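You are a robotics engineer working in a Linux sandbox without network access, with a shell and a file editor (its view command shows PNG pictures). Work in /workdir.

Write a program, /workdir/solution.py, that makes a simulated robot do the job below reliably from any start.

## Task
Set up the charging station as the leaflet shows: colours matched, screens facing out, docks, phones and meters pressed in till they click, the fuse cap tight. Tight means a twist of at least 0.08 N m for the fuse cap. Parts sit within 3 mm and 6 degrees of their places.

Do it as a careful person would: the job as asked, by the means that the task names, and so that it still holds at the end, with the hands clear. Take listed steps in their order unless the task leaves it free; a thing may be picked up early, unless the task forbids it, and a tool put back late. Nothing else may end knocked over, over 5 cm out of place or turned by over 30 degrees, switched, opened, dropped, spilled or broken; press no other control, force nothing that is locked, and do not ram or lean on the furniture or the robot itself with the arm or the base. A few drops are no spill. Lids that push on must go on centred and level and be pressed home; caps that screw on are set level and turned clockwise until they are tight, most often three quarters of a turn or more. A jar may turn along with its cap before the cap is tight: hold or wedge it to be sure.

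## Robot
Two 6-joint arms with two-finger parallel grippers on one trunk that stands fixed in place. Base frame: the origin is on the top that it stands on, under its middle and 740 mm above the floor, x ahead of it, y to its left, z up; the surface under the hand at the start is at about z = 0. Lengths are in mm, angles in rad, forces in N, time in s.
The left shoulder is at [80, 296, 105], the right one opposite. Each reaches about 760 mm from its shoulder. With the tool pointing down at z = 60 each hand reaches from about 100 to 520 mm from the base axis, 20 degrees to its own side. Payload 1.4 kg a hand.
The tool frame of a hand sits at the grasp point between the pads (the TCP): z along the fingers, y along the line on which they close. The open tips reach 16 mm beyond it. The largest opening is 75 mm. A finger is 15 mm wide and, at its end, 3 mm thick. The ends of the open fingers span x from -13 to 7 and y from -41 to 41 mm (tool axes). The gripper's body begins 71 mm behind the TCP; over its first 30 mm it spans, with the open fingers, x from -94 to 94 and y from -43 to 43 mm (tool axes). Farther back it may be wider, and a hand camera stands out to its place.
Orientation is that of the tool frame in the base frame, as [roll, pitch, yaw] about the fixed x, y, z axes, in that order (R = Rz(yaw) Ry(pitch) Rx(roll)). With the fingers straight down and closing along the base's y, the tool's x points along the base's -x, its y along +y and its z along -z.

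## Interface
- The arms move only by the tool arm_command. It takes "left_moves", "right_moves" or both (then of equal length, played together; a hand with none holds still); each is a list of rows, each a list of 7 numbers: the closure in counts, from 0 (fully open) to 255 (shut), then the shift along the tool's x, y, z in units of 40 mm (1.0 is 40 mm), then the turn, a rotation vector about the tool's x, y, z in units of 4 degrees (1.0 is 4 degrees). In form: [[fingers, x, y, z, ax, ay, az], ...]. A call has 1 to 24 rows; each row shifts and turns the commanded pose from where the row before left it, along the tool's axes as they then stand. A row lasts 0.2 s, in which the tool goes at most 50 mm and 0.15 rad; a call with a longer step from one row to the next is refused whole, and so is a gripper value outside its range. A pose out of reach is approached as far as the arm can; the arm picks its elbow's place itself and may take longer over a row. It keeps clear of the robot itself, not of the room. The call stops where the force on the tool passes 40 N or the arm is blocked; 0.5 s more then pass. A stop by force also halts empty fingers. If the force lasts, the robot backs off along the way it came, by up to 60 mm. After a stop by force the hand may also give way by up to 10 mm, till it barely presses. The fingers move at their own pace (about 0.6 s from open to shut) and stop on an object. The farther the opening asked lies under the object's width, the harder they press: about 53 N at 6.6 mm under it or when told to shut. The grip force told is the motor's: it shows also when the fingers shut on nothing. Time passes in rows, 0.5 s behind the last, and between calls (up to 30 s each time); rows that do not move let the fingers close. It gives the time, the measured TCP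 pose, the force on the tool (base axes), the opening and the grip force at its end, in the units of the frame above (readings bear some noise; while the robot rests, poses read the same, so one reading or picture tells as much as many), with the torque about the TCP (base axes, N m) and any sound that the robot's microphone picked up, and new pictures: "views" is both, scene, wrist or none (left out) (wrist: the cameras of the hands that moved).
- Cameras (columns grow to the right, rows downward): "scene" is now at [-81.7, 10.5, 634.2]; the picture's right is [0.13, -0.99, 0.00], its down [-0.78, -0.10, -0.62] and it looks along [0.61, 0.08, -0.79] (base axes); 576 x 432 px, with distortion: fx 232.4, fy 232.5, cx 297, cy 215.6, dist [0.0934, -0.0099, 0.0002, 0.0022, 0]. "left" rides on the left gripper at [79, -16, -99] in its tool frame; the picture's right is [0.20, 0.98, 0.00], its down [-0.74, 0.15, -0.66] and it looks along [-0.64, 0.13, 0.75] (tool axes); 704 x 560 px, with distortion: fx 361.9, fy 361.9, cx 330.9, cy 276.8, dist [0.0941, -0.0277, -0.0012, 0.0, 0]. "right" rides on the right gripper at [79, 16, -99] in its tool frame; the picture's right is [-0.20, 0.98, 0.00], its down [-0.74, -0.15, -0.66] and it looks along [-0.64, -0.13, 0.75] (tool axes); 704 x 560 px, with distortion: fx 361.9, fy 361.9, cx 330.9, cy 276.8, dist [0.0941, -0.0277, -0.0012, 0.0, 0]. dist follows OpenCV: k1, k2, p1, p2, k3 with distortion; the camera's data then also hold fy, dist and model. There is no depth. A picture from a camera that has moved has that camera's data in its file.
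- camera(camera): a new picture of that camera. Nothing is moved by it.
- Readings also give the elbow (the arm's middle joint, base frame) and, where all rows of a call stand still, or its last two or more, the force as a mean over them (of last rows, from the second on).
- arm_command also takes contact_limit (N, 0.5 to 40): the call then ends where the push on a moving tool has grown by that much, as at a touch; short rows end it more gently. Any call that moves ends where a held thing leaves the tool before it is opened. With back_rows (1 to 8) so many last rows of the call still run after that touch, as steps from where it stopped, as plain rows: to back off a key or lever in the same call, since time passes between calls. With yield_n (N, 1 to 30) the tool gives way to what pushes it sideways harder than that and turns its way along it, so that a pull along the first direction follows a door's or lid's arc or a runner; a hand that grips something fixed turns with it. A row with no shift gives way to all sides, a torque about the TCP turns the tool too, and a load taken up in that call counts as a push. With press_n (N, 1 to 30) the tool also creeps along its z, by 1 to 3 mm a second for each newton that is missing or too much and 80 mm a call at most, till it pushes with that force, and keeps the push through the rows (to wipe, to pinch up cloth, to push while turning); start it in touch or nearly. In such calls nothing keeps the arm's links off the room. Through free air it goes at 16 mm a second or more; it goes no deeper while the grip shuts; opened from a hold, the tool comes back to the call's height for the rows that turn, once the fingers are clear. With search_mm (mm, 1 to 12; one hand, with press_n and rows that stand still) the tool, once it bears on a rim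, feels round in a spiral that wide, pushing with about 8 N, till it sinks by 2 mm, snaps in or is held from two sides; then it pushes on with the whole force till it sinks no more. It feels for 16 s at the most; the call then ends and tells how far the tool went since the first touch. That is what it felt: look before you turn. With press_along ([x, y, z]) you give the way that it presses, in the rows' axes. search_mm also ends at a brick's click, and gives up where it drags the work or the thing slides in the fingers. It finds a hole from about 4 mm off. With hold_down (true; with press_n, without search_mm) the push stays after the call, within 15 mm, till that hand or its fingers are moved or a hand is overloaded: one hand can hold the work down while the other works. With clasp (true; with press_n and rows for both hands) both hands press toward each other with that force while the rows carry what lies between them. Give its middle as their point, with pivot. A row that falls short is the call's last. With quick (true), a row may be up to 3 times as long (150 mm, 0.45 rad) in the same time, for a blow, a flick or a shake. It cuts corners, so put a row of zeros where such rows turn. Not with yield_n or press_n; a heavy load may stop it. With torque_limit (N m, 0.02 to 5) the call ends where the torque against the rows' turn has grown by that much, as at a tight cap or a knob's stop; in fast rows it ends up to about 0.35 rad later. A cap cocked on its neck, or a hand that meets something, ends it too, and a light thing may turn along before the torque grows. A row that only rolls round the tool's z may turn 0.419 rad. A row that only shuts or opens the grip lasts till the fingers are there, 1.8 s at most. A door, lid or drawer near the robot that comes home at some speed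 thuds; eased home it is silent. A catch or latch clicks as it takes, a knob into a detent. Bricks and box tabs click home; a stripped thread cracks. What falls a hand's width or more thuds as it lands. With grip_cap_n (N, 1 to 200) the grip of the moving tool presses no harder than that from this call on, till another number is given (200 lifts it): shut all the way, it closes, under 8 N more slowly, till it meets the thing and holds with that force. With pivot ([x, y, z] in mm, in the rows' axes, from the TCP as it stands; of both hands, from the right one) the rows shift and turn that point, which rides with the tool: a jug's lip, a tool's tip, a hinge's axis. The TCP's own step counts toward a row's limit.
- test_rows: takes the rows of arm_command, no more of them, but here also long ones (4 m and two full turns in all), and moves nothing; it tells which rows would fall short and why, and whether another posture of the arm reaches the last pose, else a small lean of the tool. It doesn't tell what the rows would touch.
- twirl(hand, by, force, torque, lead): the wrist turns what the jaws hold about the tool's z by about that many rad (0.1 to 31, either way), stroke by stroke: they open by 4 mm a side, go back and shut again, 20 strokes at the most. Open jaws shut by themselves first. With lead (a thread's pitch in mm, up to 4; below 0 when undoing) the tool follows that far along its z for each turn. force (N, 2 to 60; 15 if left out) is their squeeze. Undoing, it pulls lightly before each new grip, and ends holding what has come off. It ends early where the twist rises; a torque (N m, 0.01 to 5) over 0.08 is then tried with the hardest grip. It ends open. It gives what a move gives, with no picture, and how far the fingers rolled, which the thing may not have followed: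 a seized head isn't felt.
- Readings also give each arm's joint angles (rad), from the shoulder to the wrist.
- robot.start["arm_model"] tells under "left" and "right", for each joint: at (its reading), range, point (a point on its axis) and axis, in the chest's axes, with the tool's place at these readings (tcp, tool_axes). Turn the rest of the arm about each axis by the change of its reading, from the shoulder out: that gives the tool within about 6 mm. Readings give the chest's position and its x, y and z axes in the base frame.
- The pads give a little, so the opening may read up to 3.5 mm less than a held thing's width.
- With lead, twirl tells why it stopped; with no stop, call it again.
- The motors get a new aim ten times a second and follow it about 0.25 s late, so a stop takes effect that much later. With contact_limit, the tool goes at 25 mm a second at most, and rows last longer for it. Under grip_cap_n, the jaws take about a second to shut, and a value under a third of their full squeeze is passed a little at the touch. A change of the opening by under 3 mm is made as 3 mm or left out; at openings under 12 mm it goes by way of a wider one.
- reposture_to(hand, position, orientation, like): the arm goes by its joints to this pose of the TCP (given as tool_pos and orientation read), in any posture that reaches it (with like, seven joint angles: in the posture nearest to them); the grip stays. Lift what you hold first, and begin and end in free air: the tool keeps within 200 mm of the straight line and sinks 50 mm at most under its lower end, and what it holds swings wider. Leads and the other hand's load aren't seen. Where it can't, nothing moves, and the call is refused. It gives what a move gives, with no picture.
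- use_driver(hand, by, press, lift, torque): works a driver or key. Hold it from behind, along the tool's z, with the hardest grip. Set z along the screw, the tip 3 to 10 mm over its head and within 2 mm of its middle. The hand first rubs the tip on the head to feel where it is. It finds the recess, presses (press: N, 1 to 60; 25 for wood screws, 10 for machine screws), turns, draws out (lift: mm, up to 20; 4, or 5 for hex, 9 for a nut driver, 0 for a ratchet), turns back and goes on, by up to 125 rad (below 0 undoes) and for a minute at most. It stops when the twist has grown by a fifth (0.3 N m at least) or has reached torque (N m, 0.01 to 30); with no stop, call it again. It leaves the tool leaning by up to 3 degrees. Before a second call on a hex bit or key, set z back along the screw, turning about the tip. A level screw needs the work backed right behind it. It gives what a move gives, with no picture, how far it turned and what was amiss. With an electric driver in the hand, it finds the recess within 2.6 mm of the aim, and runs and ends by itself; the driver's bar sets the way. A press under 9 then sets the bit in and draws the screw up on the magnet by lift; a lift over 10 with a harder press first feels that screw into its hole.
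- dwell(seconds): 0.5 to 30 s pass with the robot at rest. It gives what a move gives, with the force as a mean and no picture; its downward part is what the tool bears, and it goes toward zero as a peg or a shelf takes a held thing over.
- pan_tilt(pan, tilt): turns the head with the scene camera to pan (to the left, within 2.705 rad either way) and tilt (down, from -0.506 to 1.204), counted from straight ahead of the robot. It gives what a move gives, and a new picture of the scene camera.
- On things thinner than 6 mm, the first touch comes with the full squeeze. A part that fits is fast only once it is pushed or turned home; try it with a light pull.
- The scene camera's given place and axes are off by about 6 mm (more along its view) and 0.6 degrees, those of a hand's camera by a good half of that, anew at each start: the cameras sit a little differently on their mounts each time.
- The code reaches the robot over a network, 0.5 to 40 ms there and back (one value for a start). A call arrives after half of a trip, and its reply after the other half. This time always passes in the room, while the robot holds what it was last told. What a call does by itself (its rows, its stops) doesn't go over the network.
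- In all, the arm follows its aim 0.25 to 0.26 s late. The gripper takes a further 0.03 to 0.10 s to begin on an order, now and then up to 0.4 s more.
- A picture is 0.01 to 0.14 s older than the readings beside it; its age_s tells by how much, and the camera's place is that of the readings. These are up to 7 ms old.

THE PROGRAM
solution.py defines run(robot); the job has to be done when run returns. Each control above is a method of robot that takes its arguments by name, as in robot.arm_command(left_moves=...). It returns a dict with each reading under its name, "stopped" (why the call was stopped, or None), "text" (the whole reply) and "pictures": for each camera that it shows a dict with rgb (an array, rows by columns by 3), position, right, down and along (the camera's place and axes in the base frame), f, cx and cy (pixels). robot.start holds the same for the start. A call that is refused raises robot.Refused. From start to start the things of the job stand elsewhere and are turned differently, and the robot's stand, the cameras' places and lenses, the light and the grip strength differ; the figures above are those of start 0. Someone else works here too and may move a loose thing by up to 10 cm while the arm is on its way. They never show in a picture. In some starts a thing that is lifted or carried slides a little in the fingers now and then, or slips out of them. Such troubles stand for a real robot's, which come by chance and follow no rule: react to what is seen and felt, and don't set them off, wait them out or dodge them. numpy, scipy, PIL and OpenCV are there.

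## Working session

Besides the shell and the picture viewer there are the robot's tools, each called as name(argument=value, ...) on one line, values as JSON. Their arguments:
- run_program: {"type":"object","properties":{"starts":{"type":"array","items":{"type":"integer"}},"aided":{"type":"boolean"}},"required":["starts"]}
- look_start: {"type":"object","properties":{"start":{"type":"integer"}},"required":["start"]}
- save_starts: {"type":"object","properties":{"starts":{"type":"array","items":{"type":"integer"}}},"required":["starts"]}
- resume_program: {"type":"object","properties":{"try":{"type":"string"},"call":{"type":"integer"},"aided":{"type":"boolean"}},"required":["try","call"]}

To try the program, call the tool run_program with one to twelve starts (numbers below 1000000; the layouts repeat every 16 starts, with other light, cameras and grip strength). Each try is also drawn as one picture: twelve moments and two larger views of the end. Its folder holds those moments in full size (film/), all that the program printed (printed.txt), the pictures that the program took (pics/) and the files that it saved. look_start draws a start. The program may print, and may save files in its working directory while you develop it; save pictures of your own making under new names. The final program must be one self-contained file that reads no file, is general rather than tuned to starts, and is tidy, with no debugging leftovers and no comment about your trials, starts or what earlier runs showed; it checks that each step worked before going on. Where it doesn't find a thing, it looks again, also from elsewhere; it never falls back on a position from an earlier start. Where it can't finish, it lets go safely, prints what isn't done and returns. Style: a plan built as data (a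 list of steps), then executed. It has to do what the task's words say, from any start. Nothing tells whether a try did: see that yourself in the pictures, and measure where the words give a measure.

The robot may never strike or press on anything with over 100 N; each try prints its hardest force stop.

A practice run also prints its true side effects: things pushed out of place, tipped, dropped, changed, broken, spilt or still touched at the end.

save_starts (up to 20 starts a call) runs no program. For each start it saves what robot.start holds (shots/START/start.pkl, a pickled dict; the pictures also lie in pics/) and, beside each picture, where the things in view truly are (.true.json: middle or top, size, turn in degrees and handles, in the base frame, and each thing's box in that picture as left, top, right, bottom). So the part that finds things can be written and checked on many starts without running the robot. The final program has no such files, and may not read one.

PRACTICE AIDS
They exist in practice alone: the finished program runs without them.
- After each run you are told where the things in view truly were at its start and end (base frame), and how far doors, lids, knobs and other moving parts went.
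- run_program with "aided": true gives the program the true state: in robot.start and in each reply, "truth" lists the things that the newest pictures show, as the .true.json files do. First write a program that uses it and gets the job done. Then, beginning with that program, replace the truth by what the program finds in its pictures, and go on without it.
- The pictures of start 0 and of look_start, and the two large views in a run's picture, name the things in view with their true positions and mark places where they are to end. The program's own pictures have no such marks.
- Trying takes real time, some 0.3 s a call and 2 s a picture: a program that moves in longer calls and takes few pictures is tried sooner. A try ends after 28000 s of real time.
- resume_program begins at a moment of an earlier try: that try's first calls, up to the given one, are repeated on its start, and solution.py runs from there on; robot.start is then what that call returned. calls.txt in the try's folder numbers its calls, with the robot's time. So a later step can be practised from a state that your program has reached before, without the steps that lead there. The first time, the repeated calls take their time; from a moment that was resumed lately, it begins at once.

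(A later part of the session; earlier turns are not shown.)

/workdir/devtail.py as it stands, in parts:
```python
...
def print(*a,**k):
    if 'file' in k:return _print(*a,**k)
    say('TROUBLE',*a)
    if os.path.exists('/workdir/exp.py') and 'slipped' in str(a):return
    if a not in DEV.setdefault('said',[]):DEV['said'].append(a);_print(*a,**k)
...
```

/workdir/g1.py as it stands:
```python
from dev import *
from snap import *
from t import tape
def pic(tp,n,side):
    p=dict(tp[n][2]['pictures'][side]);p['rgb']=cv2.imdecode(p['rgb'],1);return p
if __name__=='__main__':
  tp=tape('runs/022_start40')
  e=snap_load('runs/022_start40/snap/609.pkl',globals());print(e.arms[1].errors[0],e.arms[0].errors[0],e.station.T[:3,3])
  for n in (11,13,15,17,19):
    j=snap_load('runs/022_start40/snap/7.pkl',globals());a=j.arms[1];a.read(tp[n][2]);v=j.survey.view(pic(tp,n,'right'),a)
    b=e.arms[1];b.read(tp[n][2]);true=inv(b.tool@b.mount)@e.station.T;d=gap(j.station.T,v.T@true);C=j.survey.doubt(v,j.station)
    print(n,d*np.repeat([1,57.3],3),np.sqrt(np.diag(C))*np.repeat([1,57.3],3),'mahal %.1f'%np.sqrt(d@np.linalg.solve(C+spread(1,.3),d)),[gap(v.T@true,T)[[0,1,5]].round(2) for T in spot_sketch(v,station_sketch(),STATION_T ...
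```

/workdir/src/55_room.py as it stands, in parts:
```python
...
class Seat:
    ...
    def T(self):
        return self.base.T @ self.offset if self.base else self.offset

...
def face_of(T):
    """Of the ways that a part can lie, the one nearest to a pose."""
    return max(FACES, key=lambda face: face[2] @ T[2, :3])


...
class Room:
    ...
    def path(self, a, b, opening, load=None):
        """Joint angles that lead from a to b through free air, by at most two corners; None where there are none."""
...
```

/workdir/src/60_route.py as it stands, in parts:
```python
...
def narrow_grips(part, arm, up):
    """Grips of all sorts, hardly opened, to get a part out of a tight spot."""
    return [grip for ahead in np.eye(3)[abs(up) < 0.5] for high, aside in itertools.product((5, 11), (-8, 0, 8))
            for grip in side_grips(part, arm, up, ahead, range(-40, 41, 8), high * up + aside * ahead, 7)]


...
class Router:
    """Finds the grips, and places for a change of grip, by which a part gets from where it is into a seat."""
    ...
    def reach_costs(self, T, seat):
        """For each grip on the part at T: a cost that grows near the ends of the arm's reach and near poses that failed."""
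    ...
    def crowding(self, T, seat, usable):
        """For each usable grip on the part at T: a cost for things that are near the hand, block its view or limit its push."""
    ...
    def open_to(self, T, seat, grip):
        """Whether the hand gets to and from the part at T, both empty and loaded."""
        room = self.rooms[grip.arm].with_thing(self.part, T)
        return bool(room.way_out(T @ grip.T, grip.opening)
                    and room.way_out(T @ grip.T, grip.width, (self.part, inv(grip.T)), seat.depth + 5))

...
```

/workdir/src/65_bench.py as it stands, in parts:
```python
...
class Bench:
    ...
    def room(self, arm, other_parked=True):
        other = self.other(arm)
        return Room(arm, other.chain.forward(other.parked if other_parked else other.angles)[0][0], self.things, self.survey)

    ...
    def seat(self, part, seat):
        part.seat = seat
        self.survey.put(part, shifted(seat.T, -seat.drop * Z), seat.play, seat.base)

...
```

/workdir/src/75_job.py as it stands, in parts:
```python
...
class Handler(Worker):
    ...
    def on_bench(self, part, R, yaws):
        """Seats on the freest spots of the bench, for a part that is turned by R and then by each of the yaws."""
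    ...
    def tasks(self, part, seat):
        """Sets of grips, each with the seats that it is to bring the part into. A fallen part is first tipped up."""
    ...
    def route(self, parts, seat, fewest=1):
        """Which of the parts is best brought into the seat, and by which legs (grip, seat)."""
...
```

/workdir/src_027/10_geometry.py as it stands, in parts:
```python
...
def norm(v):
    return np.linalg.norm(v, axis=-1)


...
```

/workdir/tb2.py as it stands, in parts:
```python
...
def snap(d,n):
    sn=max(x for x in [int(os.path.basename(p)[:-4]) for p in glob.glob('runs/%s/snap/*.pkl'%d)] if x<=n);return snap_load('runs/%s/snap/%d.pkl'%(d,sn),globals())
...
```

```bash
cd /workdir; cat src/70_worker.py src/65_bench.py
```

```text
# ---------------------------------------------------------------- moving about and looking

PATROL = [(x, y, -25) for x, ys in ((-130, (300, 100, -100, -300)), (90, (-320, -100, 100, 320))) for y in ys]


class Worker(Bench):
    """Moves the arms about the bench and finds what is not where it was believed to be."""

    def travel(self, arm, goal, opening=None, look=False):
        """Takes a hand through free air to joint angles, with the other one out of the way."""
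        other = self.other(arm)
        if travel(other.angles, other.parked) > 60:
            self.park(other)
        self.move(arm, goal, opening, look)

    def move(self, arm, goal, opening=None, look=False):
        room, load = self.room(arm, other_parked=False), (arm.held, arm.in_hand) if arm.held else None
        if room.clearance(arm.angles, arm.opening, load)[0] < FREE - 5:
            way = room.way_out(arm.tool, arm.opening, load, least=-30) or [shifted(arm.tool, 30 * Z)]
            if not arm.comes_free(way[-1], 0.3):
                arm.settle()
                raise Trouble("the hand is caught")
        arm.settle()
        path = room.path(arm.angles, goal, max(arm.opening, opening or 0), load)
        if path is None:
            raise Trouble("there is no free way for the hand")
        if arm.follow(path, 0.7 if load else 1.0, opening=opening, look=look):
            raise Trouble("the arm was stopped on its way")

    def park(self, arm):
        self.move(arm, arm.parked)

    def viewpoint(self, point, distance, arms, taken):
        """The best place (arm, joint angles, camera's position) from which a hand sees a point, away from those taken."""
        places, spots = [], point + 12 * np.r_[np.eye(3), -np.eye(3)[:2]]
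        screens = [(solid, inv(thing.T)) for thing in self.things
                   if thing.T is not None and norm(apply(thing.T, thing.middle) - point) > 20
                   for solid in thing.shape.solids if thing.T[2, 3] + solid.points[:, 2].max() > point[2] + 5]
        ways = np.array(list(itertools.product((-50, -25, 0, 25, 50), range(0, 61, 12), range(-100, 101, 25), (1, 1.3, 1.7))))
        for arm in arms:
            reach = point - arm.chain.points[0]
            bearing = np.degrees(np.arctan2(reach[1], reach[0]))
            T = np.array([pose(point, tool_axes(bearing + turn, tilt) @ rot(Z, np.radians(roll))) @ pose(-far * distance * Z)
                          for turn, tilt, roll, far in ways])
            (q, margin), eyes = arm.solve(T), (T @ arm.mount)[:, :3, 3]
            fine = (margin > 0.08) & np.all([norm(eyes - eye) > 80 for eye in taken], 0)
            if fine.any():
                fine[fine] = self.room(arm).clearance(q[fine], WIDEST) > 28
            slant = np.degrees(np.arccos(unit(eyes - point)[:, 2]))
            cost = 2 * ways[:, 3] + ((slant - 38) / 30) ** 2 + abs(ways[:, 2]) / 150 + abs(ways[:, 0]) / 100
            cost += norm(reach) / 150 + travel(arm.angles, q) / 1500
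            hidden = np.zeros((len(spots), len(T)), bool)
            for (solid, back), (k, spot) in itertools.product(screens, enumerate(spots)):
                hidden[k] |= solid.hides(apply(back, spot), apply(back, eyes))
            places += zip((cost + 5 * hidden.mean(0))[fine], itertools.repeat(arm), q[fine], eyes[fine])
        return min(places, key=lambda place: place[0])[1:] if places else None

    def views_of(self, target, distance, count, arms=None):
        """Up to count views from different sides of a point, or of a thing where it is believed to be at the time."""
        taken = []
        for _ in range(count):
            point = apply(target.T, target.middle) if isinstance(target, Thing) else target
            place = self.viewpoint(point, distance, arms or self.arms, taken)
            if place is None:
                return
            arm, angles, eye = place
            taken.append(eye)
            try:
                self.travel(arm, angles, WIDEST, look=True)
            except Trouble:
                continue
            self.mount_camera(arm)
            yield self.hand_view(arm)

    def head_views(self):
        """Views of the whole bench, with the arms out of the way in one manner after another."""
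        for swing, pan, tilt in ((0, 0.12, 1.0), (-0.45, 0.3, 1.1), (0.5, -0.1, 0.9)):
            for arm in self.arms:
                goal = arm.parked + swing * np.eye(6)[0] * (1 if arm.side == "left" else -0.4)
                if travel(arm.angles, goal) > 60:
                    self.move(arm, goal) if self.station.T is not None else arm.follow(goal, look=True)
            yield self.head_view(pan, tilt)

    def survey_bench(self):
        """Lifts the hands out of the way and finds the station, the racks and the loose parts."""
        for arm in self.arms:
            arm.follow(np.r_[arm.line(pose(arm.tool[:3, 3] + (-10, 0, 75), tool_axes(0, 25))), [arm.parked]], look=True)
            self.mount_camera(arm)
        for view in self.head_views():
            if self.station.T is None:
                if not self.spot_station(view):
                    continue
                self.survey.put(self.leaflet, self.station.T @ pose((145, -15, -36)), spread((4, 45, 1), (0.3, 1, 1)), self.station)
                self.see(view, self.leaflet)
            self.see(view, self.station)
            for rack in self.racks.values():
                if rack.T is None:
                    self.spot_rack(view, rack)
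            if self.racks["phone"].T is not None:
                self.sort_phones(view)
            for part in (*self.docks.values(), self.cap):
                for spot in self.blobs(view, part)[:1] if part.T is None else []:
                    self.suspect(part, spot)
            if all(thing.T is not None for thing in self.things):
                break
        if self.station.T is None:
            raise Trouble("the station was not found")

    def calibrate(self, arm):
        """Lets a hand look at the station until its errors are known."""
        good = 0
        for view in self.views_of(apply(self.station.T, (0, 40 if arm.side == "left" else -70, 0)), 170, 5, [arm]):
            good += view.shows_station or self.spot_station(view)
            self.glance(view)
            if good == 2:
                return
        raise Trouble(f"the {arm.side} hand did not find the station")

    def glance(self, view):
        """Learns from the racks and loose parts that happen to show."""
        for thing in self.things[2:]:
            if thing.T is not None and thing not in self.unsure and not (thing.seat and thing.seat.base) and view.shows(thing):
                self.see(view, thing)

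    def in_doubt(self, part):
        return part.T is None or part in self.unsure or self.survey.sway(part, self.station) > 3.5

    def make_sure(self, parts):
        """Looks at those of the parts whose places are in doubt, and at such loose things as may be in the way."""
        for part in filter(self.in_doubt, parts):
            self.find(part)
        for other in (*self.docks.values(), self.cap):
            if other.T is not None and other not in self.missing and self.in_doubt(other):
                if any(norm((other.T - part.T)[:3, 3]) < 70 for part in parts):
                    any(self.recognise(view, other) for view in self.views_of(other, 95, 2))

    def find(self, part):
        """Looks at a part from near by, and searches for it if it is not there."""
        for _ in itertools.chain([part] * (part.T is not None), self.search(part)):
            if any(self.recognise(view, part) for view in self.views_of(part, 95, 3)):
                return
        raise Missing(part)

    def recognise(self, view, part):
        """Whether a view shows a part, where it is believed to be or not far from there."""
        base, saved = part.seat.base, self.survey.save()
        if base and base.kind == "rack":
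            found = self.see_in_rack(view, part) or self.spot_rack(view, base) and self.see_in_rack(view, part)
        elif part not in self.unsure and self.see(view, part):
            found = True
        elif base:
            self.survey.put(part, part.T, spread(3, 3), base)
            found = self.see(view, part)
            if not found:
                self.survey.restore(saved)
        else:
            away = lambda spot: norm((spot - part.T[:3, 3])[:2])
            near = sorted([spot for spot in self.blobs(view, part) if away(spot) < 140][:2], key=away)
            found = any(self.identify(view, part, spot) for spot in near)
            if near and not found:
                self.suspect(part, near[0])
        if found:
            self.unsure.discard(part)
        return found

    def see_in_rack(self, view, part):
        rack = part.seat.base
        if self.see(view, rack) and rack in self.unsure and self.sort_phones(view):
            self.unsure.discard(rack)
        for other in self.parts_in(rack):
            if other is not part:
                self.see(view, other)
        return self.see(view, part)

    def search(self, part):
        """Looks over the bench with the head, then with the hands. Yields whenever the part has a new likely place."""
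        base, tried = part.seat.base if part.seat else None, []
        if base is None and part.kind not in LOOSE or base and base.kind != "rack":
            return
        patrol = (view for spot in PATROL for view in self.views_of(apply(self.station.T, spot), 150, 1))
        for view in itertools.chain(self.head_views(), patrol):
            if not view.arm:
                self.see(view, self.station)
            if base:
                if (self.spot_rack(view, base) or not view.arm) and part.T is not None:
                    yield part
                continue
            for spot in self.blobs(view, part)[:2]:
                if all(norm(spot - other) > 30 for other in tried):
                    tried.append(spot)
                    self.suspect(part, spot)
                    yield part

# ---------------------------------------------------------------- keeping track of the bench

SLOT_PLAY = {"phone": spread((0.8, 0.8, 0.3), (0.7, 2, 1)), "rest": spread((0.8, 0.8, 0.3), (0.7, 2.5, 1)),
             "meter": spread((1.2, 1.2, 0.5), (5, 5, 4)), "fuse": spread((0.6, 0.6, 0.3), (3, 3, 0.1))}
SNUG = spread((0.25, 0.25, 0.6), (0.4, 0.8, 0.5))
GRIP_PLAY, GRIP_CREEP = spread((1.2, 0.7, 1.2), (1.2, 2, 1.5)), spread((0.3, 0.15, 0.3), (0.2, 0.5, 0.25))
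GRIP_SINK, GRIP_SLIDE = spread((2, 0.7, 4), (1.2, 2, 1.5)), spread((4, 1, 4), (2, 8, 3))
SLIDES = (0, 8, 16, 24, 32)
# How many edge points a fit needs, and which share of them has to be found.
ENOUGH = {"station": [(45, 0.8)], "rack": [(18, 0.8)], "leaflet": [(60, 0.5)], "rest": [(20, 0.65), (70, 0.55)]}


def level_doubt(mm, yaw, lean=0.7):
    """The doubt of something that stands about level on the bench."""
    return spread((mm, mm, 0.7 + lean / 2), (lean, lean, yaw))


class Bench:
    """The things of the job and their seats, found and followed in pictures."""

    def __init__(self, robot):
        self.robot, self.arms = robot, [Arm(robot, side) for side in ("left", "right")]
        self.station, self.leaflet = Thing("station", "station", STATION), Thing("leaflet", "leaflet", LEAFLET)
        self.racks = {kind: Thing(kind + " rack", "rack", rack_shape(kind)) for kind in RACKS}
        self.fuse, self.cap = Thing("fuse", "fuse", FUSE), Thing("fuse cap", "cap", CAP)
        self.rests = [Thing("back rest", "rest", REST) for _ in BAYS]
        self.meters = [Thing("meter", "meter", METER) for _ in BAYS]
        self.docks = {bay: Thing(bay + " dock", "dock", dock_shape(bay)) for bay in BAYS}
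        self.phones = {bay: Thing(bay + " phone", "phone", phone_shape(bay)) for bay in BAYS}
        stock = {"phone": self.phones.values(), "rest": self.rests, "meter": [*self.meters, self.fuse]}
        self.things = [self.station, self.leaflet, *self.racks.values(), self.cap, *self.docks.values(),
                       *itertools.chain(*stock.values())]
        self.slots = {}
        for kind, parts in stock.items():
            (_, _, top), feet = RACKS[kind]
            for part, foot in zip(parts, feet):
                part.seat = Seat(self.racks[kind], pose(foot), top - foot[2], SLOT_PLAY[part.kind])
                self.slots.setdefault(part.kind, []).append(part.seat)
        self.seats = {
            "fuse": Seat(self.station, pose((*HOLDER, -4)), 13.5, spread(0.3, (1.5, 1.5, 0.1)), home=True, drop=8.4),
            "cap": Seat(self.station, pose((*HOLDER, 6.5)), 13.5, spread((0.3, 0.3, 2), (1, 1, 0.1)), home=True, mouth=3.5)}
        for bay, y in BAYS.items():
            for kind, depth in (("rest", 20), ("dock", 8.5), ("meter", 10)):
                self.seats[kind, bay] = Seat(self.station, pose((HOLES[kind][0], y, -depth)), depth, SNUG,
                                             home=True, clicks=kind != "rest")
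            self.seats["phone", bay] = Seat(self.docks[bay], pose((10, 0, 20.1)), 6.4, SNUG, home=True, clicks=True)
        self.survey, self.unsure, self.missing = Survey(self.arms, self.things), {self.racks["phone"]}, set()
        self.setbacks = {arm: [] for arm in self.arms}

    def other(self, arm):
        return self.arms[arm is self.arms[0]]

    def room(self, arm, other_parked=True):
        other = self.other(arm)
        return Room(arm, other.chain.forward(other.parked if other_parked else other.angles)[0][0], self.things, self.survey)

    def parts_in(self, base):
        return [part for part in self.things if part.seat and part.seat.base is base]

    def occupant(self, seat):
        return next((part for part in self.things if seat.same(part.seat)), None)

    def put(self, thing, T, cov):
        """Notes that a thing lies on the bench at T, with all that is in it. cov goes by the bench's axes."""
        A = carry_over(pose(R=T[:3, :3]))
        self.survey.put(thing, T, A @ cov @ A.T)
        for part in self.parts_in(thing):
            self.seat(part, part.seat)
        if thing.kind in HANDLING:
            sunk = STATION_TOP - apply(T, thing.corners)[:, 2].min()
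            thing.seat = Seat(None, T, sunk if 0 < sunk < 15 else 0.0)

    def suspect(self, part, spot):
        """Notes that a loose part lies near a spot, in a way that is not known."""
        self.put(part, flat_pose(*spot), level_doubt(8, 0.1, 1.5))
        self.unsure.add(part)

    def seat(self, part, seat):
        part.seat = seat
        self.survey.put(part, shifted(seat.T, -seat.drop * Z), seat.play, seat.base)

    def others(self, thing):
        return [(other.shape, other.T, min(1.5 + self.survey.sway(other, thing) / 2, 6)) for other in self.things
                if other is not thing and other.T is not None]

    def see(self, view, thing):
        """Looks for a thing where it is believed to be, and learns from it if it is there."""
        if thing.T is None:
            return False
        doubt = self.survey.doubt(view, thing)
        fit = Fit(view, thing.shape, thing.T, 2 * doubt + 4 * thing.roughness, self.others(thing))
        if np.trace(doubt[:3, :3]) > 30 and fit.support > 0.5:
            fit = Fit(view, thing.shape, fit.T, 0.2 * doubt + 4 * thing.roughness, self.others(thing))
        return self.accept(view, thing, fit)

    def track(self, view, base):
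        """Looks at a dock or a rack, or else at what stands in it. A rack is light and may have been dragged along."""
        for things in ([base], self.parts_in(base)):
            if sum(self.see(view, thing) for thing in things):
                return
            if base.kind == "rack":
                saved = self.survey.save()
                self.put(base, base.T, level_doubt(5, 2))
                if sum(self.see(view, thing) for thing in things):
                    return
                self.survey.restore(saved)

    def accept(self, view, thing, fit):
        good = any(fit.count >= count and fit.support >= support for count, support in ENOUGH.get(thing.kind, [(20, 0.65)]))
        if good:
            self.survey.learn(view, thing, fit)
        return good

    def head_view(self, pan=0.12, tilt=1.0):
        return self.survey.view(self.robot.pan_tilt(pan=pan, tilt=tilt)["pictures"]["scene"])

    def hand_view(self, arm):
        """A view from the hand, from its last move if that took one, set right by the station or else by what stands in it."""
        if arm.side not in (arm.reply.get("pictures") or {}):
            arm.reply = {**arm.reply, "pictures": self.robot.camera(camera=arm.side)["pictures"]}
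        view = self.survey.view(arm.reply["pictures"][arm.side], arm)
        view.holds_part = arm.held is not None and self.see_held(view)
        view.shows_station = self.see(view, self.station)
        for part in self.things if not view.shows_station else ():
            if at_home(part) and part.kind in ("phone", "rest", "meter"):
                self.see(view, part)
        return view

    def see_held(self, view):
        """Measures how the part sits in the hand. What was known of that is kept, unless the part has plainly slid."""
        arm, shape = view.arm, view.arm.held.shape
        tool, back = view.T @ inv(arm.mount), carry_over(inv(pose(PINCH)) @ arm.in_hand)
        snug, sunk, loose, creep = (back @ play @ back.T for play in (GRIP_PLAY, GRIP_SINK, GRIP_SLIDE, GRIP_CREEP))
        arm.hold_doubt = snug if arm.hold_doubt is None else arm.hold_doubt + creep
        held, view.blinds = view.blinds[1:], view.blinds[:1]
        others = [(thing.shape, thing.T, 1.0) for thing in self.things if thing.T is not None]
        fit = first = Fit(view, shape, tool @ arm.in_hand, snug, others)
        in_full_view = first.count > 0.6 * Edges(view, shape, first.T, (), 2.5).count
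        down = unit(tool[:3, 1] * tool[2, 1] - Z)
        for slide in SLIDES if first.support < 0.8 else ():
            rival = Fit(view, shape, shifted(first.guess, slide * down), loose if in_full_view else sunk, others)
            if rival.support > max(first.support + 0.08, fit.support) and rival.found > 1.1 * first.found + 3:
                fit = rival
            if fit.support > 0.66:
                break
        if fit.count < 15 or fit.support < (0.64 if fit.count < 200 else 0.55):
            view.blinds += held
            return False
        if norm(gap(first.guess, fit.guess)) > 1:
            arm.in_hand, arm.hold_doubt = inv(tool) @ fit.guess, loose
        soften = np.linalg.inv(np.eye(6) + fit.info @ arm.held.roughness)
        pull = soften @ (fit.info + fit.prior) @ gap(fit.guess, fit.T)
        steady, slid = (np.linalg.inv(soften @ fit.info + prior) for prior in (np.linalg.inv(arm.hold_doubt), fit.prior))
        arm.hold_doubt = slid if pull @ (slid - steady) @ pull > 14 else steady
        arm.in_hand = arm.in_hand @ step(arm.hold_doubt @ pull)
        self.survey.locate(view)
        return True

    def mount_camera(self, arm):
        """Finds where the camera sits on the hand, from the fingers in its picture."""
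        view = View(arm.reply["pictures"][arm.side], arm.gains)
        view.T, view.blinds = arm.nominal_mount, [(PALM, np.eye(4), 0)]
        A = carry_over(inv(view.T))
        fit = Fit(view, finger_shape(round(arm.opening)), np.eye(4), A @ spread((2, 2, 4), 0.3) @ A.T)
        if fit.support > arm.mount_support:
            arm.mount, arm.mount_support = inv(fit.T) @ arm.nominal_mount, fit.support

    def spot_station(self, view):
        """Finds the station in a view that may be far off, first by its coloured labels."""
        known = self.station.T is not None
        matches = (shake_sketch(view, station_sketch(), self.station.T, self.survey.doubt(view, self.station)) if known
                   else spot_sketch(view, station_sketch(), STATION_TOP, (-8, 0, 8)))
        for T in matches[:3]:
            if not known:
                self.survey.put(self.station, T, spread((40, 40, 0.3), (0.1, 0.1, 5)))
            doubt = self.survey.doubt(view, self.station) + known * spread(4, 2)
            for shape, share in ((LABELS, 0.4), (STATION, 0.15), (STATION, 0.05), (STATION, 0.02)):
                fit = Fit(view, shape, T, doubt * share, self.others(self.station))
                T = fit.T
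            if self.accept(view, self.station, fit):
                return True
        if not known:
            self.station.T = None
        return False

    def spot_rack(self, view, rack):
        """Finds a rack afresh. A match from the head that its edges do not confirm is kept for a closer look."""
        kind, saved = rack.name.split()[0], self.survey.save()
        feet = [part.seat.offset[:3, 3] for part in self.parts_in(rack) if part.kind == kind]
        matches = spot_sketch(view, rack_sketch(kind, feet), MAT, range(-40, 41, 10), None if rack.T is None else rack.T[:3, 3])
        for T in matches:
            self.put(rack, T, level_doubt(12, 4))
            if self.see(view, rack):
                return True
        self.survey.restore(saved)
        if matches and not view.arm:
            self.put(rack, matches[0], level_doubt(12, 4))
        return False

    def blobs(self, view, part):
        """Spots on the bench, then on the station, where the view shows something that may be the part, the likeliest first."""
        known = [(apply(thing.T, solid.points), 9) for thing in self.things[2:]
                 if thing.T is not None and thing is not part and thing.kind not in ("dock", "rest")
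                 for solid in thing.shape.solids]
        known.append((apply(self.leaflet.T, [(x, y, z) for x, z in ((14, 23), (160, 258)) for y in (-213, 213)]), 0))
        station = [(apply(self.station.T, solid.points), 4) for solid in STATION.solids]
        look, size = ("dark", 23) if part.kind == "cap" else (part.name.split()[0], 38)
        spots = [spot - 13 * Z for spot in spot_blobs(view, look, size, BENCH_TOP + 13, known + station)
                 if -600 < spot[1] - self.station.T[1, 3] < 500]
        if part.kind == "dock":
            known.append((apply(self.station.T, label(look).points), 3))
            spots += [spot - 13 * Z for spot in spot_blobs(view, look, size, STATION_TOP + 13, known)
                      if depth_in(apply(inv(self.station.T), spot), *self.station.blocks[0]) < 25]
        return spots

    def identify(self, view, part, spot):
        """Fits a loose part to a blob: lying flat on any of its faces or in a hole or, failing that, propped up."""
        self.suspect(part, spot)
        if part.kind == "cap":
            fit = Fit(view, part.shape, part.T, self.survey.doubt(view, part), self.others(part))
            return fit.support > 0.75 and fit.seen > 0.4 and self.accept(view, part, fit)
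        for lean in (3, 16):
            fit = self.best_way(view, part, spot, self.survey.doubt(view, part) + level_doubt(0, 14, lean))
            if fit:
                face = face_of(fit.T)
                level = resting(part, face, np.r_[apply(fit.T, part.middle)[:2], spot[2]], yaw_of(fit.T[:3, :3] @ face.T))
                flat = lean < 5 and abs(level - fit.T)[2, 3] < 4
                self.put(part, level if flat else fit.T, level_doubt(7, 5, lean))
                return self.accept(view, part, fit)
        return False

    def best_way(self, view, part, spot, doubt):
        """The fit of the way in which a part lies at a spot, if one way is clearly the best, or has been so in view after view."""
        others, bay = self.others(part), part.name.split()[0]
        alike = [(Shape([label(bay)]), self.station.T, 1.5), (self.phones[bay].shape, self.phones[bay].T, 1.5)]
        patch = Patch(view, spot, 42, bay, others, [thing for thing in alike if thing[1] is not None])

        def rated(T, share):
            A = carry_over(inv(part.T) @ T)
            fit = Fit(view, part.shape, T, share * A @ doubt @ A.T, others)
            return patch.misfit(part.shape, fit.T) + 0.2 * (1 - fit.support), fit

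        ways = [rated(resting(part, face, spot, yaw), 1) for face in FACES for yaw in np.radians(range(0, 360, 30))]
        holes = [self.seats["dock", other].loosely().T for other in BAYS]
        ways += [rated(T, 0.02) for T in holes if norm(T[:3, 3] - spot) < 35]
        ways.sort(key=lambda way: way[0])
        ways = sorted(ways + [rated(fit.T, 0.3) for _, fit in ways[:10]], key=lambda way: way[0])
        misfit, best = ways[0]
        if misfit > 0.22 or best.support < 0.72 or best.seen < 0.15:
            return None
        rival = min(other for other, fit in ways if norm(gap(best.T, fit.T)[3:]) > 0.5)
        backing = sum(norm(gap(best.T, T) / np.repeat([10, 0.3], 3)) < 1 for T in part.hunches)
        part.hunches.append(best.T)
        return best if misfit < rival - 0.035 or backing >= 3 else None

    def sort_phones(self, view):
        """Tells by their colours which phone stands in which slot of the rack. Says whether the view left no doubt."""
        bays = [bay for bay, phone in self.phones.items() if phone in self.parts_in(self.racks["phone"])]
        seats, each = [self.phones[bay].seat for bay in bays], range(len(bays))
        rim = [(x, y, z) for x, z in ((0, 124), (-5, 122)) for y in range(-20, 21, 4)]
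        pixels = [view.project(apply(seat.T, rim))[None] for seat in seats]
        shares = np.array([[view.sample(uv, colour_maps(view)[bay]).mean() for uv in pixels] for bay in bays])
        order = max(itertools.permutations(each), key=lambda slots: (shares + 0.04 * np.eye(len(bays)))[each, slots].sum())
        for bay, slot in zip(bays, order):
            self.seat(self.phones[bay], seats[slot])
        return shares[each, order].min() > 0.25
```

```bash
cd /workdir; mv exp.py exp_drop.py; cat tb2.py | head -40; cat > /tmp/d7.py <<'E'
import sys;sys.path.insert(0,'/workdir')
from tb2 import *
for d,n,bay in (('031_start73',155,'red'),('031_start73',369,'red')):
    j=snap(d,n);part=j.docks[bay];rooms={a:j.room(a) for a in j.arms}
    print(part.T.round(2),face_of(part.T).round(1),part.seat.depth)
    print({t.name:t.T[:3,3].round(0) for t in j.things if t.T is not None and norm((t.T-part.T)[:2,3])<120})
    for grips,goals in j.tasks(part,j.seats['dock',bay]):
        r=Router(part,grips,goals,rooms,j.setbacks);c=r.reach_costs(part.T,part.seat);c2=r.crowding(part.T,part.seat,np.isfinite(c))
        G=np.array([r.reach_costs(g.T,g) for g in goals])
        print(len(grips),np.isfinite(c).sum(),np.isfinite(c2).sum(),np.isfinite(G).any(0).sum(),(np.isfinite(G).any(0)&np.isfinite(c2)).sum())
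    face=face_of(part.T)
    grips=[g for a in j.arms for g in narrow_grips(part,a,face[2])]
    goals=j.on_bench(part,face,range(0,360,60))
    r=Router(part,grips,goals,rooms,j.setbacks);c=r.reach_costs(part.T,part.seat);c2=r.crowding(part.T,part.seat,np.isfinite(c))
    print('narrow',len(grips),np.isfinite(c).sum(),np.isfinite(c2).sum())
    print()
E
python /tmp/d7.py 2>&1 | tail -40
```

```text
from g1 import *
import glob,os
def snap(d,n):
    sn=max(x for x in [int(os.path.basename(p)[:-4]) for p in glob.glob('runs/%s/snap/*.pkl'%d)] if x<=n);return snap_load('runs/%s/snap/%d.pkl'%(d,sn),globals())
def look(d,n,bay,s0=None):
    tp=tape('runs/'+d);j=snap(d,s0 or n)
    for m in n if isinstance(n,range) else [n]:
      if m<len(tp):
       for a in j.arms:
        r=tp[m][2]
        if a.side in r['pictures'] and r[a.side+'_finger_gap']>74:
            a.held=None;a.read(r);a.reply={**r,'pictures':{a.side:pic(tp,m,a.side)}};v=j.hand_view(a);part=j.docks[bay];t0=time.time()
            for spot in j.blobs(v,part)[:2]:
                ok=j.identify(v,part,spot);print(d,m,spot.round(),ok,apply(part.T,part.middle).round(),'lean %.0f'%np.degrees(lean_of(part.T)),'%.0fs'%(time.time()-t0),[(t['centre'],t['tilt']) for t in r.get('truth') or [] if t['name']==part.name])
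    return j
if __name__=='__main__':
  for d,n,bay in(('026_start40',230,'yellow'),('026_start47',176,'blue'),('026_start50',30,'red'),('026_start50',161,'blue')):
    j=snap(d,n);t0=time.time()
    try:_,legs=j.route([j.docks[bay]],j.seats['dock',bay]);g,s=legs[0];print(d,g.arm.side,g.width,g.opening,apply(g.T,PINCH),s.T[:3,3],'%.0fs'%(time.time()-t0))
    except Trouble as e:print(d,e,'%.0fs'%(time.time()-t0))
  look('026_start35',range(31,42),'yellow',30);look('026_start35',range(186,205),'blue',185)
[[ -0.86   0.01  -0.51 199.03]
 [  0.5    0.11  -0.86  90.68]
 [  0.04  -0.99  -0.1   18.96]
 [  0.     0.     0.     1.  ]] [[ 1.  0.  0.]
 [ 0.  0.  1.]
 [ 0. -1.  0.]] 0.0
{'red dock': array([199.,  91.,  19.]), 'yellow dock': array([267., 170.,   1.]), 'green dock': array([91., 81.,  1.]), 'blue dock': array([310.,  46.,   1.])}
84 44 44 36 13
narrow 528 316 277

[[ -0.86   0.02  -0.51 198.4 ]
 [  0.51   0.1   -0.86  90.8 ]
 [  0.04  -0.99  -0.1   19.27]
 [  0.     0.     0.     1.  ]] [[ 1.  0.  0.]
 [ 0.  0.  1.]
 [ 0. -1.  0.]] 0.0
{'red dock': array([198.,  91.,  19.])}
84 45 45 36 14
narrow 528 316 288
```

```bash
cd /workdir; cat src/30_models.py src/55_room.py
```

```text
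# ---------------------------------------------------------------- what the things look like

# A part's frame has its origin in the middle of its foot; set in place, x points away from the robot.
# The station's frame lies on its top, in the middle of the row of coloured labels.
MAT, MAT_EDGE, STATION_TOP = 2.0, -186.0, 36.4
BAYS = dict(zip(COLOURS, (117.0, 39.0, -39.0, -117.0)))
HOLDER = (31.0, -181.0)
HOLES = {"rest": (50.62, 2.25, 25.32, 0.95), "dock": (31.0, 14.22, 20.17, 0.95), "meter": (-25.0, 2.37, 6.13, 1.3)}


def hole_marks(kind, bay):
    x, deep, wide, chamfer = HOLES[kind]
    return frame_marks((x, BAYS[bay], 0), deep * X, wide * Y, "dark", chamfer)


def label(bay):
    return box(7, (BAYS[bay] - 27, BAYS[bay] + 27), 0.1)


LABELS = Shape([], [m for bay, y in BAYS.items() for m in frame_marks((0, y, 0), 7 * X, 27 * Y, bay)])
HOUSING = Shape([slab(2, (19.2, -18.1, -17.2), 62.3, 180, 17.2, 6.2, 0.4, "any")],
                frame_marks((-43.07, -18.1, -17.4), 10.8 * Z, 165 * Y, "dark"))
FUSE_HOLDER = Shape([drum(9.85, (0, 4), "dark", HOLDER), drum(5.85, (4, 9.5), "dark", HOLDER)])
STATION = LABELS + HOUSING + FUSE_HOLDER + Shape([], [m for bay in BAYS for kind in HOLES for m in hole_marks(kind, bay)])
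LEAFLET = Shape([Solid([(x + back, y, z) for x, z in ((0, 0), (160, 258)) for y in (-213, 213) for back in (0, 2)], "light")])


def dock_shape(colour):
    return Shape([box(14, 20, (0, 20.1), colour, 0.95), box((-14, -3.2), 20, (18, 26.2), colour, 0.95),
                  slab(2, (10, 0, 23.3), 1.25, 4, 3.2, 1, 0, "not " + colour)])


def phone_shape(colour):
    return Shape([slab(0, (0, 0, 62), 29, 62, 5, 8.4, 1, colour)],
                 frame_marks((-5, 0, 62), 58 * Z, 25.75 * Y, "not " + colour, corner=6)
                 + frame_marks((-5, 0, 85.6), 8.2 * Z, 15.3 * Y, "light"))


REST = Shape([slab(0, (0, 0, 42.5), 25, 42.5, 2, 6.5, 0.5, "any")])
METER = Shape([slab(0, (0, 0, 36.85), 12, 25.25, 6.05, 2.1, 0.9, "any"), box(2.25, 6, (0, 13))],
              frame_marks((-6.05, 0, 35.87), 19.59 * Z, 9.66 * Y, "dark")
              + frame_marks((-6.05, 0, 43.24), 9.58 * Z, 8.1 * Y, "light")
              + frame_marks((0, 0, 62.1), 2.25 * X, 6.12 * Y, "dark"))
FUSE = Shape([drum(3.07, (0, 32), "any", sides=12)],
             ring_marks(3.1, 32, "any", on_top=True) + ring_marks(3.07, 26.3, "any") + ring_marks(3.07, 5.7, "any"))
CAP = Shape([Solid(np.r_[drum(10.95, (0, 18.7)).points, drum(9.6, (0, 20)).points], "dark")])

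# Each rack: its half length, half width and height, and the feet of the things in it.
RACKS = {
    "phone": ((101, 40, 30), [(52 * k - 78, 0, 6) for k in range(4)]),
    "rest": ((84.3, 34.5, 26), [(44 * k - 66, 0, 6) for k in range(4)]),
    "meter": ((22, 113, 20), [(0, 96 - 48 * k, 8) for k in range(4)] + [(0, -96, 6)]),
}


def rack_shape(kind):
    a, b, h = RACKS[kind][0]
    return Shape([slab(2, (0, 0, h / 2), a, b, h / 2, 5, 0.8, "dark")])


@functools.lru_cache
def finger_shape(opening):
    """Both fingers, from the tips to where they stop tapering, in the tool frame."""
    tip = [(6.2, 0, 13.6), (6.2, 2.7, 13.6), (-5.45, 0, 13.9), (-5.45, 2.7, 13.9)]
    knee = [(x, y, -10.2) for x in (5.35, -24.55) for y in (0, 7.4)]
    root = [(x, y, -48) for x in (5.8, -49) for y in (0, 22.4)]
    return Shape([Solid([(x, side * (y + opening / 2), z) for x, y, z in part], "dark")
                  for side in (-1, 1) for part in (tip + knee, knee + root)])


PALM = Shape([box((-94, 8), 90, (-105, -44))])

# ---------------------------------------------------------------- things, seats and free space

FREE, BENCH_TOP = 14.0, 1.2
FACES = [np.eye(3), *(rot(axis, way * np.pi / 2) for axis in (Y, X) for way in (-1, 1)), rot(Y, np.pi)]


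def block(x, y, z, T=np.eye(4)):
    """A box between the given bounds, as the pose of its middle and its half sizes."""
    low, high = np.array([x, y, z], float).T
    return T @ pose((low + high) / 2), (high - low) / 2


def depth_in(P, T, half):
    """How far points lie outside a box (below 0: inside)."""
    d = abs((P - T[:3, 3].astype(P.dtype)) @ T[:3, :3].astype(P.dtype)) - half.astype(P.dtype)
    out = np.maximum(d, 0)
    return np.sqrt(np.einsum("...k,...k", out, out)) + np.minimum(np.maximum(np.maximum(d[..., 0], d[..., 1]), d[..., 2]), 0)


def skin(T, half, spacing, radius=0.0):
    """Balls (x, y, z, radius) over the surface of a box."""
    grid = np.array(list(itertools.product(*[np.linspace(-1, 1, int(2 * h / spacing) + 2) for h in half])))
    P = apply(T, grid[abs(grid).max(1) == 1] * half)
    return np.c_[P, np.full(len(P), radius)]


@functools.lru_cache
def hand_balls(side, opening):
    """Groups of balls that cover a hand: each finger, the body and the camera."""
    finger = []
    for z in np.arange(16, -60, -4.5):
        far = np.interp(-z, (-16, 10, 25, 37, 45, 52, 58), (-7, -25, -39, -52, -67, -84, -95))
        thick, spare = np.interp(-z, (-16, 10, 48, 60), (3, 7.5, 19, 21)), np.interp(-z, (0, 60), (0, 2))
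        finger += [(x, thick + opening / 2, z, spare) for x in np.linspace(far, 7, int((7 - far) / 7) + 2)]
        finger += [(far, y + opening / 2, z, spare) for y in np.arange(0, thick - 1, 5)] + [(7, opening / 2, z, 0)]
    body = skin(*block((-89, 3), (-38, 38), (-100, -68)), 13, 9)
    camera = np.array([87, -16 if side == "left" else 16, -108, 26.0])
    stalk = np.linspace((-20, 0, -130, 15), camera - (0, 0, 0, 11), 7)
    motor = [(-44, 0, z, 42) for z in (-115, -140, -166)]
    return [np.array(finger), np.array(finger) * (1, -1, 1, 1), body, np.r_[[camera], stalk, motor]]


@functools.lru_cache
def guard_balls(side, opening):
    """The balls round a hand that the robot itself keeps off the arm's own foot and upper arm."""
    finger = [(0, 2, 10, 17), (0, 2, -15, 17), (0, 10, -50, 24), (-40, 10, -50, 24), (-85, 10, -55, 24)]
    body = [(87, -16 if side == "left" else 16, -103, 29), (35, 0, -116, 20), (-44, 0, -140, 26)]
    return np.array([(x, s * (y + opening / 2), z, r) for x, y, z, r in finger for s in (-1, 1)]
                    + [(x, y, -84, 14) for x in (-80, -44, -8) for y in (-30, 30)] + body)


def off_line(P, a, b):
    """How far points lie from the stretch between a and b."""
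    share = np.clip(((P - a) * (b - a)).sum(-1) / norm(b - a) ** 2, 0, 1)
    return norm(P - a - share[..., None] * (b - a))


class Thing:
    """Anything on the bench.

    T is its pose (None while unknown), seat what it stands in, trail where it was picked up and hunches the poses
    that pictures have hinted at.
    """

    def __init__(self, name, kind, shape):
        self.name, self.kind, self.shape = name, kind, shape
        self.T = self.seat = None
        self.trail, self.hunches = [], []
        self.blocks = [block(*np.c_[solid.points.min(0), solid.points.max(0)]) for solid in shape.solids]
        if kind == "leaflet":
            self.blocks = [block((-3, 60), (-218, 218), (0, 306), pose(R=rot(Y, np.radians(31.8))))]
        self.corners = np.concatenate([solid.points for solid in shape.solids])
        self.middle = (self.corners.min(0) + self.corners.max(0)) / 2
        self.radius = norm(self.corners - self.middle).max()
        self.balls = np.concatenate([skin(T, half, self.radius / 8 + 2) for T, half in self.blocks])
        self.roughness = spread(0.1, 0.06) if kind == "station" else spread(0.3, np.degrees(0.3 / self.radius))


class Seat:
    """A place for a part on a base thing (None: the bench). The hand sets the part in by depth; let go, it sinks by drop.

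    The way in is narrow from the height mouth down. A part is to end in its home.
    """

    def __init__(self, base, offset, depth=0.0, play=spread((1.5, 1.5, 0.5), (1, 1, 3)), home=False, clicks=False,
                 drop=0.0, mouth=None):
        self.base, self.offset, self.depth, self.play = base, offset, depth, play
        self.home, self.clicks, self.drop, self.mouth = home, clicks, drop, mouth or depth

    @property
    def T(self):
        return self.base.T @ self.offset if self.base else self.offset

    def but(self, **changes):
        other = copy.copy(self)
        vars(other).update(changes)
        return other

    def turned(self, yaw):
        return self.but(offset=self.offset @ pose(R=rot(Z, yaw)))

    def loosely(self):
        """The same place for a part that is not pressed home."""
        short = 2.0 * self.clicks
        return self.but(offset=shifted(self.offset, short * Z), depth=self.depth - short, mouth=self.mouth - short,
                        home=False, clicks=False)

    def same(self, other):
        return other is not None and other.base is self.base and norm(other.offset[:2, 3] - self.offset[:2, 3]) < 1


def at_home(part):
    return part.seat is not None and part.seat.home


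def face_of(T):
    """Of the ways that a part can lie, the one nearest to a pose."""
    return max(FACES, key=lambda face: face[2] @ T[2, :3])


def resting(part, R, spot, yaw):
    """The pose of a part that is turned by R and then by yaw, and touches the ground at a spot."""
    R = rot(Z, yaw) @ R
    return pose(spot - np.r_[R[:2] @ part.middle, (part.corners @ R[2]).min()], R)


class Room:
    """What an arm has to keep off. The fixed parts are given from the station, which stands among them."""

    AROUND_STATION = [block((-900, 900), (-900, 900), (-200, -STATION_TOP + MAT)),
                      block((330, 500), (-900, 900), (-50, 900)), block((-900, 500), (-800, -630), (-50, 900)),
                      block((-250, 330), (520, 900), (-50, 70)), block((130, 330), (500, 900), (-50, 230)),
                      block((5, 35), (-218, 182), (-40, -26))]
    AROUND_ROBOT = [block((-130, 55), (-50, 50), (0, 700)), block((10, 105), (255, 345), (0, 140)),
                    block((10, 105), (-345, -255), (0, 140))]

    def __init__(self, arm, other_hand, things, survey):
        self.arm, station = arm, things[0]
        self.blocks = [(None, station.T @ T, half) for T, half in self.AROUND_STATION]
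        self.blocks += [(None, T, half) for T, half in self.AROUND_ROBOT]
        self.blocks.append((None, *block((-100, 115), (-70, 70), (-215, 20), other_hand)))
        for thing in things:
            if thing.T is not None:
                grow = np.clip(1.5 * survey.sway(thing, station) - 3, 0, 20) * np.array([1, 1, 0.2])
                self.blocks += [(thing, thing.T @ T, half + grow) for T, half in thing.blocks]

    def with_thing(self, thing, T):
        """The same room with one thing elsewhere."""
        room = copy.copy(self)
        room.blocks = [b for b in self.blocks if b[0] is not thing] + [(thing, T @ B, half) for B, half in thing.blocks]
        return room

    def distance(self, T, balls, without=(), limit=40.0, floor=True):
        """How far a group of balls, at each of the poses T, stays from everything (up to a limit)."""
        out = np.full(len(T), limit)
        middle = (balls[:, :3].min(0) + balls[:, :3].max(0)) / 2
        centres, size = T[:, :3, :3] @ middle + T[:, :3, 3], (norm(balls[:, :3] - middle) + balls[:, 3]).max()
        P = (balls[:, :3] @ T[:, :3, :3].transpose(0, 2, 1) + T[:, None, :3, 3]).astype(np.float32)
        for thing, place, half in self.blocks[not floor:]:
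            if thing is None or thing not in without:
                near = depth_in(centres, place, half) < size + out
                if near.any():
                    out[near] = np.minimum(out[near], (depth_in(P[near], place, half) - balls[:, 3]).min(1))
        return out

    def off_itself(self, q, opening):
        """How far the hand stays from where the robot would halt it for its own arm's sake."""
        T, joints, _ = self.arm.chain.forward(self.arm.motor_angles(q))
        balls, foot = guard_balls(self.arm.side, round(opening)), joints[0, 0] * (1, 1, 0)
        P = balls[:, :3] @ T[:, :3, :3].transpose(0, 2, 1) + T[:, None, :3, 3]
        return (np.minimum(off_line(P, foot, foot + 82 * Z) - 66, off_line(P, joints[:, [1]], joints[:, [2]]) - 38) - balls[:, 3]).min(1)

    def push_lacking(self, q, point, opening):
        """By how many N a push down on a point stays under the hardest one, because its aim comes too near the arm itself."""
        _, joints, axes = self.arm.chain.forward(q)
        give = np.cross(point - joints, axes)[..., 2] / 1000 * (1 / STIFFNESS + SAG)
        return 4 * np.logical_or.accumulate([self.off_itself(q + force * give, opening) < 0 for force in range(10, 35, 4)]).sum(0)

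    def clearance(self, q, opening, load=None, without=()):
        """How far the arm stays from everything. load: a part and its pose in the hand."""
        T, joints, _ = self.arm.chain.forward(q)
        without = (*without, load[0]) if load else without
        out = np.min([self.distance(T, balls, without) for balls in hand_balls(self.arm.side, round(opening))], 0)
        links = np.stack([joints[:, 2], (joints[:, 2] + joints[:, 3]) / 2, joints[:, 3], joints[:, 4]], 1)
        out = np.minimum(out, np.min([depth_in(links, place, half) for _, place, half in self.blocks], (0, 2)) - 42)
        out = np.minimum(out, self.off_itself(q, opening))
        return np.minimum(out, self.distance(T @ load[1], load[0].balls, without)) if load else out

    def way_out(self, T, opening, load=None, rise=0.0, least=1.0):
        """Tool poses that lead from T, first straight up by rise, into free air; None where there are none."""
        start = shifted(T, rise * Z)
        if rise:
            q, margin = self.arm.solve([shifted(T, h * Z) for h in np.linspace(0, rise, 4)])
            if margin.min() < 0.01 or self.clearance(q, opening, without=load[:1] if load else ()).min() < least:
                return None
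        back = unit((T[:3, 0] - T[:3, 2]) * (1, 1, 0))
        ways = unit([Z, Z + 0.5 * back, -T[:3, 2], Z + 1.2 * back, 0.3 * Z + back])
        lengths = np.arange(0, 130, 6.0)
        q, margin = self.arm.solve([shifted(start, way * length) for way in ways for length in lengths])
        clear = np.where(margin > 0.01, self.clearance(q, opening, load), -9).reshape(len(ways), -1)
        fine = np.minimum.accumulate(clear, 1) >= np.minimum(least, clear[:, :1] - 0.3)
        cost = np.where(fine & (clear > FREE + 2), lengths + 8 * np.arange(len(ways))[:, None], np.inf)
        way, length = np.unravel_index(cost.argmin(), cost.shape)
        return [start, shifted(start, ways[way] * lengths[length])] if np.isfinite(cost.min()) and clear[0, 0] > least - 3 else None

    def passable(self, a, b, opening, load, least):
        count = int(travel(a, b) / 14) + 2
        return all(self.clearance(np.linspace(a, b, count)[part], opening, load).min() > least
                   for part in (slice(count // 2 % 6, None, 6), slice(None)))

    def path(self, a, b, opening, load=None):
        """Joint angles that lead from a to b through free air, by at most two corners; None where there are none."""
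        least = min(FREE, self.clearance([a, b], opening, load).min() - 2)
        if self.passable(a, b, opening, load, least):
            return [b]
        chance, count = np.random.default_rng(0), 260
        T = self.arm.chain.forward(a + (b - a) * chance.uniform(-0.2, 1.2, (count, 1)).clip(0, 1))[0]
        T[:, :3, 3] += chance.normal((-0.6, 0, 1), 0.9, (count, 3)) * chance.uniform(20, 110, (count, 1))
        q, margin = self.arm.solve(T)
        q = np.r_[q[margin > 0.03], self.arm.parked + chance.normal(0, 0.3, (30, 6))]
        q = q[(self.clearance(q, opening, load) > FREE + 8) & (self.arm.chain.margin(q) > 0.03)]
        q = q[np.argsort(travel(a, q) + travel(q, b))]
        first, last = [], []
        for corner in q[:90]:
            ends = [self.passable(corner, end, opening, load, least) for end in (a, b)]
            if all(ends):
                return [corner, b]
            pairs = [(corner, other) for other in last if ends[0]] + [(other, corner) for other in first if ends[1]]
            for one, two in sorted(pairs, key=lambda pair: travel(*pair))[:3]:
                if self.passable(one, two, opening, load, least):
                    return [one, two, b]
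            first, last = first + [corner] * ends[0], last + [corner] * ends[1]
        return None


def travel(a, b):
    """Roughly how far the hand goes between two sets of joint angles, in mm."""
    return norm((b - a) * (450, 420, 380, 260, 200, 130))
```

```bash
cd /workdir; grep -n -i "red\|no grip" runs/031_start73/log.txt | cut -c1-200 | head -40; cat > /tmp/d9.py <<'E'
import sys;sys.path.insert(0,'/workdir')
from tb2 import *
for d,n,bay in (('031_start73',155,'red'),('031_start73',369,'red')):
    j=snap(d,n);part=j.docks[bay];rooms={a:j.room(a) for a in j.arms}
    t0=time.time()
    try:
        _,legs=j.route([part],j.seats['dock',bay]);print([(g.arm.side,g.width,g.opening,s.T[:3,3].round()) for g,s in legs])
    except Trouble as e:print(e)
    print(time.time()-t0)
    for grips,goals in j.tasks(part,j.seats['dock',bay]):
        r=Router(part,grips,goals,rooms,j.setbacks);c=r.reach_costs(part.T,part.seat);c2=r.crowding(part.T,part.seat,np.isfinite(c))
        G=np.array([r.reach_costs(g.T,g) for g in goals])
        for k in np.flatnonzero(np.isfinite(G).any(0)&np.isfinite(c2)):
            print(k,grips[k].arm.side,np.isfinite(G[:,k]).sum(),r.open_to(part.T,part.seat,grips[k]))
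E
python /tmp/d9.py 2>&1 | tail -40
```

```text
25:  34.2 #13 STEP fetching the red dock
29:  34.2 #13 STEP the red bay's back rest
210: 171.4 #100 STEP the red dock
214: 180.7 #104    fit red dock ok 112 0.95 [ 2.15  0.1  -0.23 -0.18  0.39 13.36]
215: 180.7 #104 ROUTE red dock [363.49 195.81   0.97] -47 [('left', 't24 z25 w40', array([192.34,   8.04])), ('left', 't32 z25 w40', array([434.27, 104.77]))]
218: 189.3 #106    fit red dock ok 144 0.92 [ 0.03 -0.05  0.09  0.17 -0.59  0.12]
221: 191.0 #107    fit red dock ok 167 0.84 [-0.16  0.02  0.32 -0.01 -0.23  0.01]
238: 207.5 #118    fit red dock ok 131 0.91 [ 0.11  1.99  0.12  1.34 -1.9   0.46]
239: 207.5 #118 ROUTE red dock [193.47   9.32   1.31] -40 [('left', 't32 z25 w40', array([433.43, 105.13]))]
242: 210.4 #120    fit red dock ok 140 0.88 [-0.1  -0.09  0.48  0.67 -0.74 -0.1 ]
245: 212.1 #121    fit red dock ok 160 0.79 [-1.14 -0.73  0.82  0.31  0.03 -0.07]
252: 221.8 #128 TROUBLE the red dock: the red dock slipped out of the hand
254: 223.0 #129 LOST red dock [408.71  96.63  71.5 ]
265: 248.0 #140    fit red dock ok 100 0.83 [-0.01 -0.02  0.02 -0.13 -0.03  0.03]
266: 248.0 #140 ROUTE red dock [259.76  93.75  27.57] 66 [('left', 't141 z8 w28', array([197.55,  78.91]))]
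269: 255.2 #142    fit red dock ok 153 1.00 [ 0.04  0.2  -0.73  0.67  0.92 -0.63]
272: 256.9 #143    fit red dock ok 157 0.92 [ 0.12 -0.3  -1.12 -0.3   0.4  -1.04]
287: 276.1 #155    fit red dock ok 95 0.82 [ 0.07  0.54 -0.09 -0.27 -0.13  0.12]
288: 276.1 #155 TROUBLE the red dock: no grip was found for the red dock
289: 276.1 #155 TROUBLE the red dock: no grip was found for the red dock
617: 717.4 #369 STEP the red dock
618: 717.4 #369 TROUBLE the red dock: no grip was found for the red dock
619: 717.4 #369 TROUBLE the red dock: no grip was found for the red dock
620: 717.4 #369 TROUBLE the red dock: no grip was found for the red dock
no grip was found for the red dock
14.624573945999146
23 left 135 False
25 left 142 False
27 left 148 False
29 left 154 False
31 left 158 False
33 left 159 False
68 right 206 False
70 right 212 False
72 right 224 False
74 right 228 False
76 right 235 False
78 right 238 False
80 right 245 False
no grip was found for the red dock
12.944044351577759
23 left 226 False
25 left 239 False
27 left 242 False
29 left 250 False
31 left 255 False
33 left 263 False
35 left 276 False
68 right 225 False
70 right 238 False
72 right 247 False
74 right 254 False
76 right 262 False
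78 right 262 False
80 right 266 False
```

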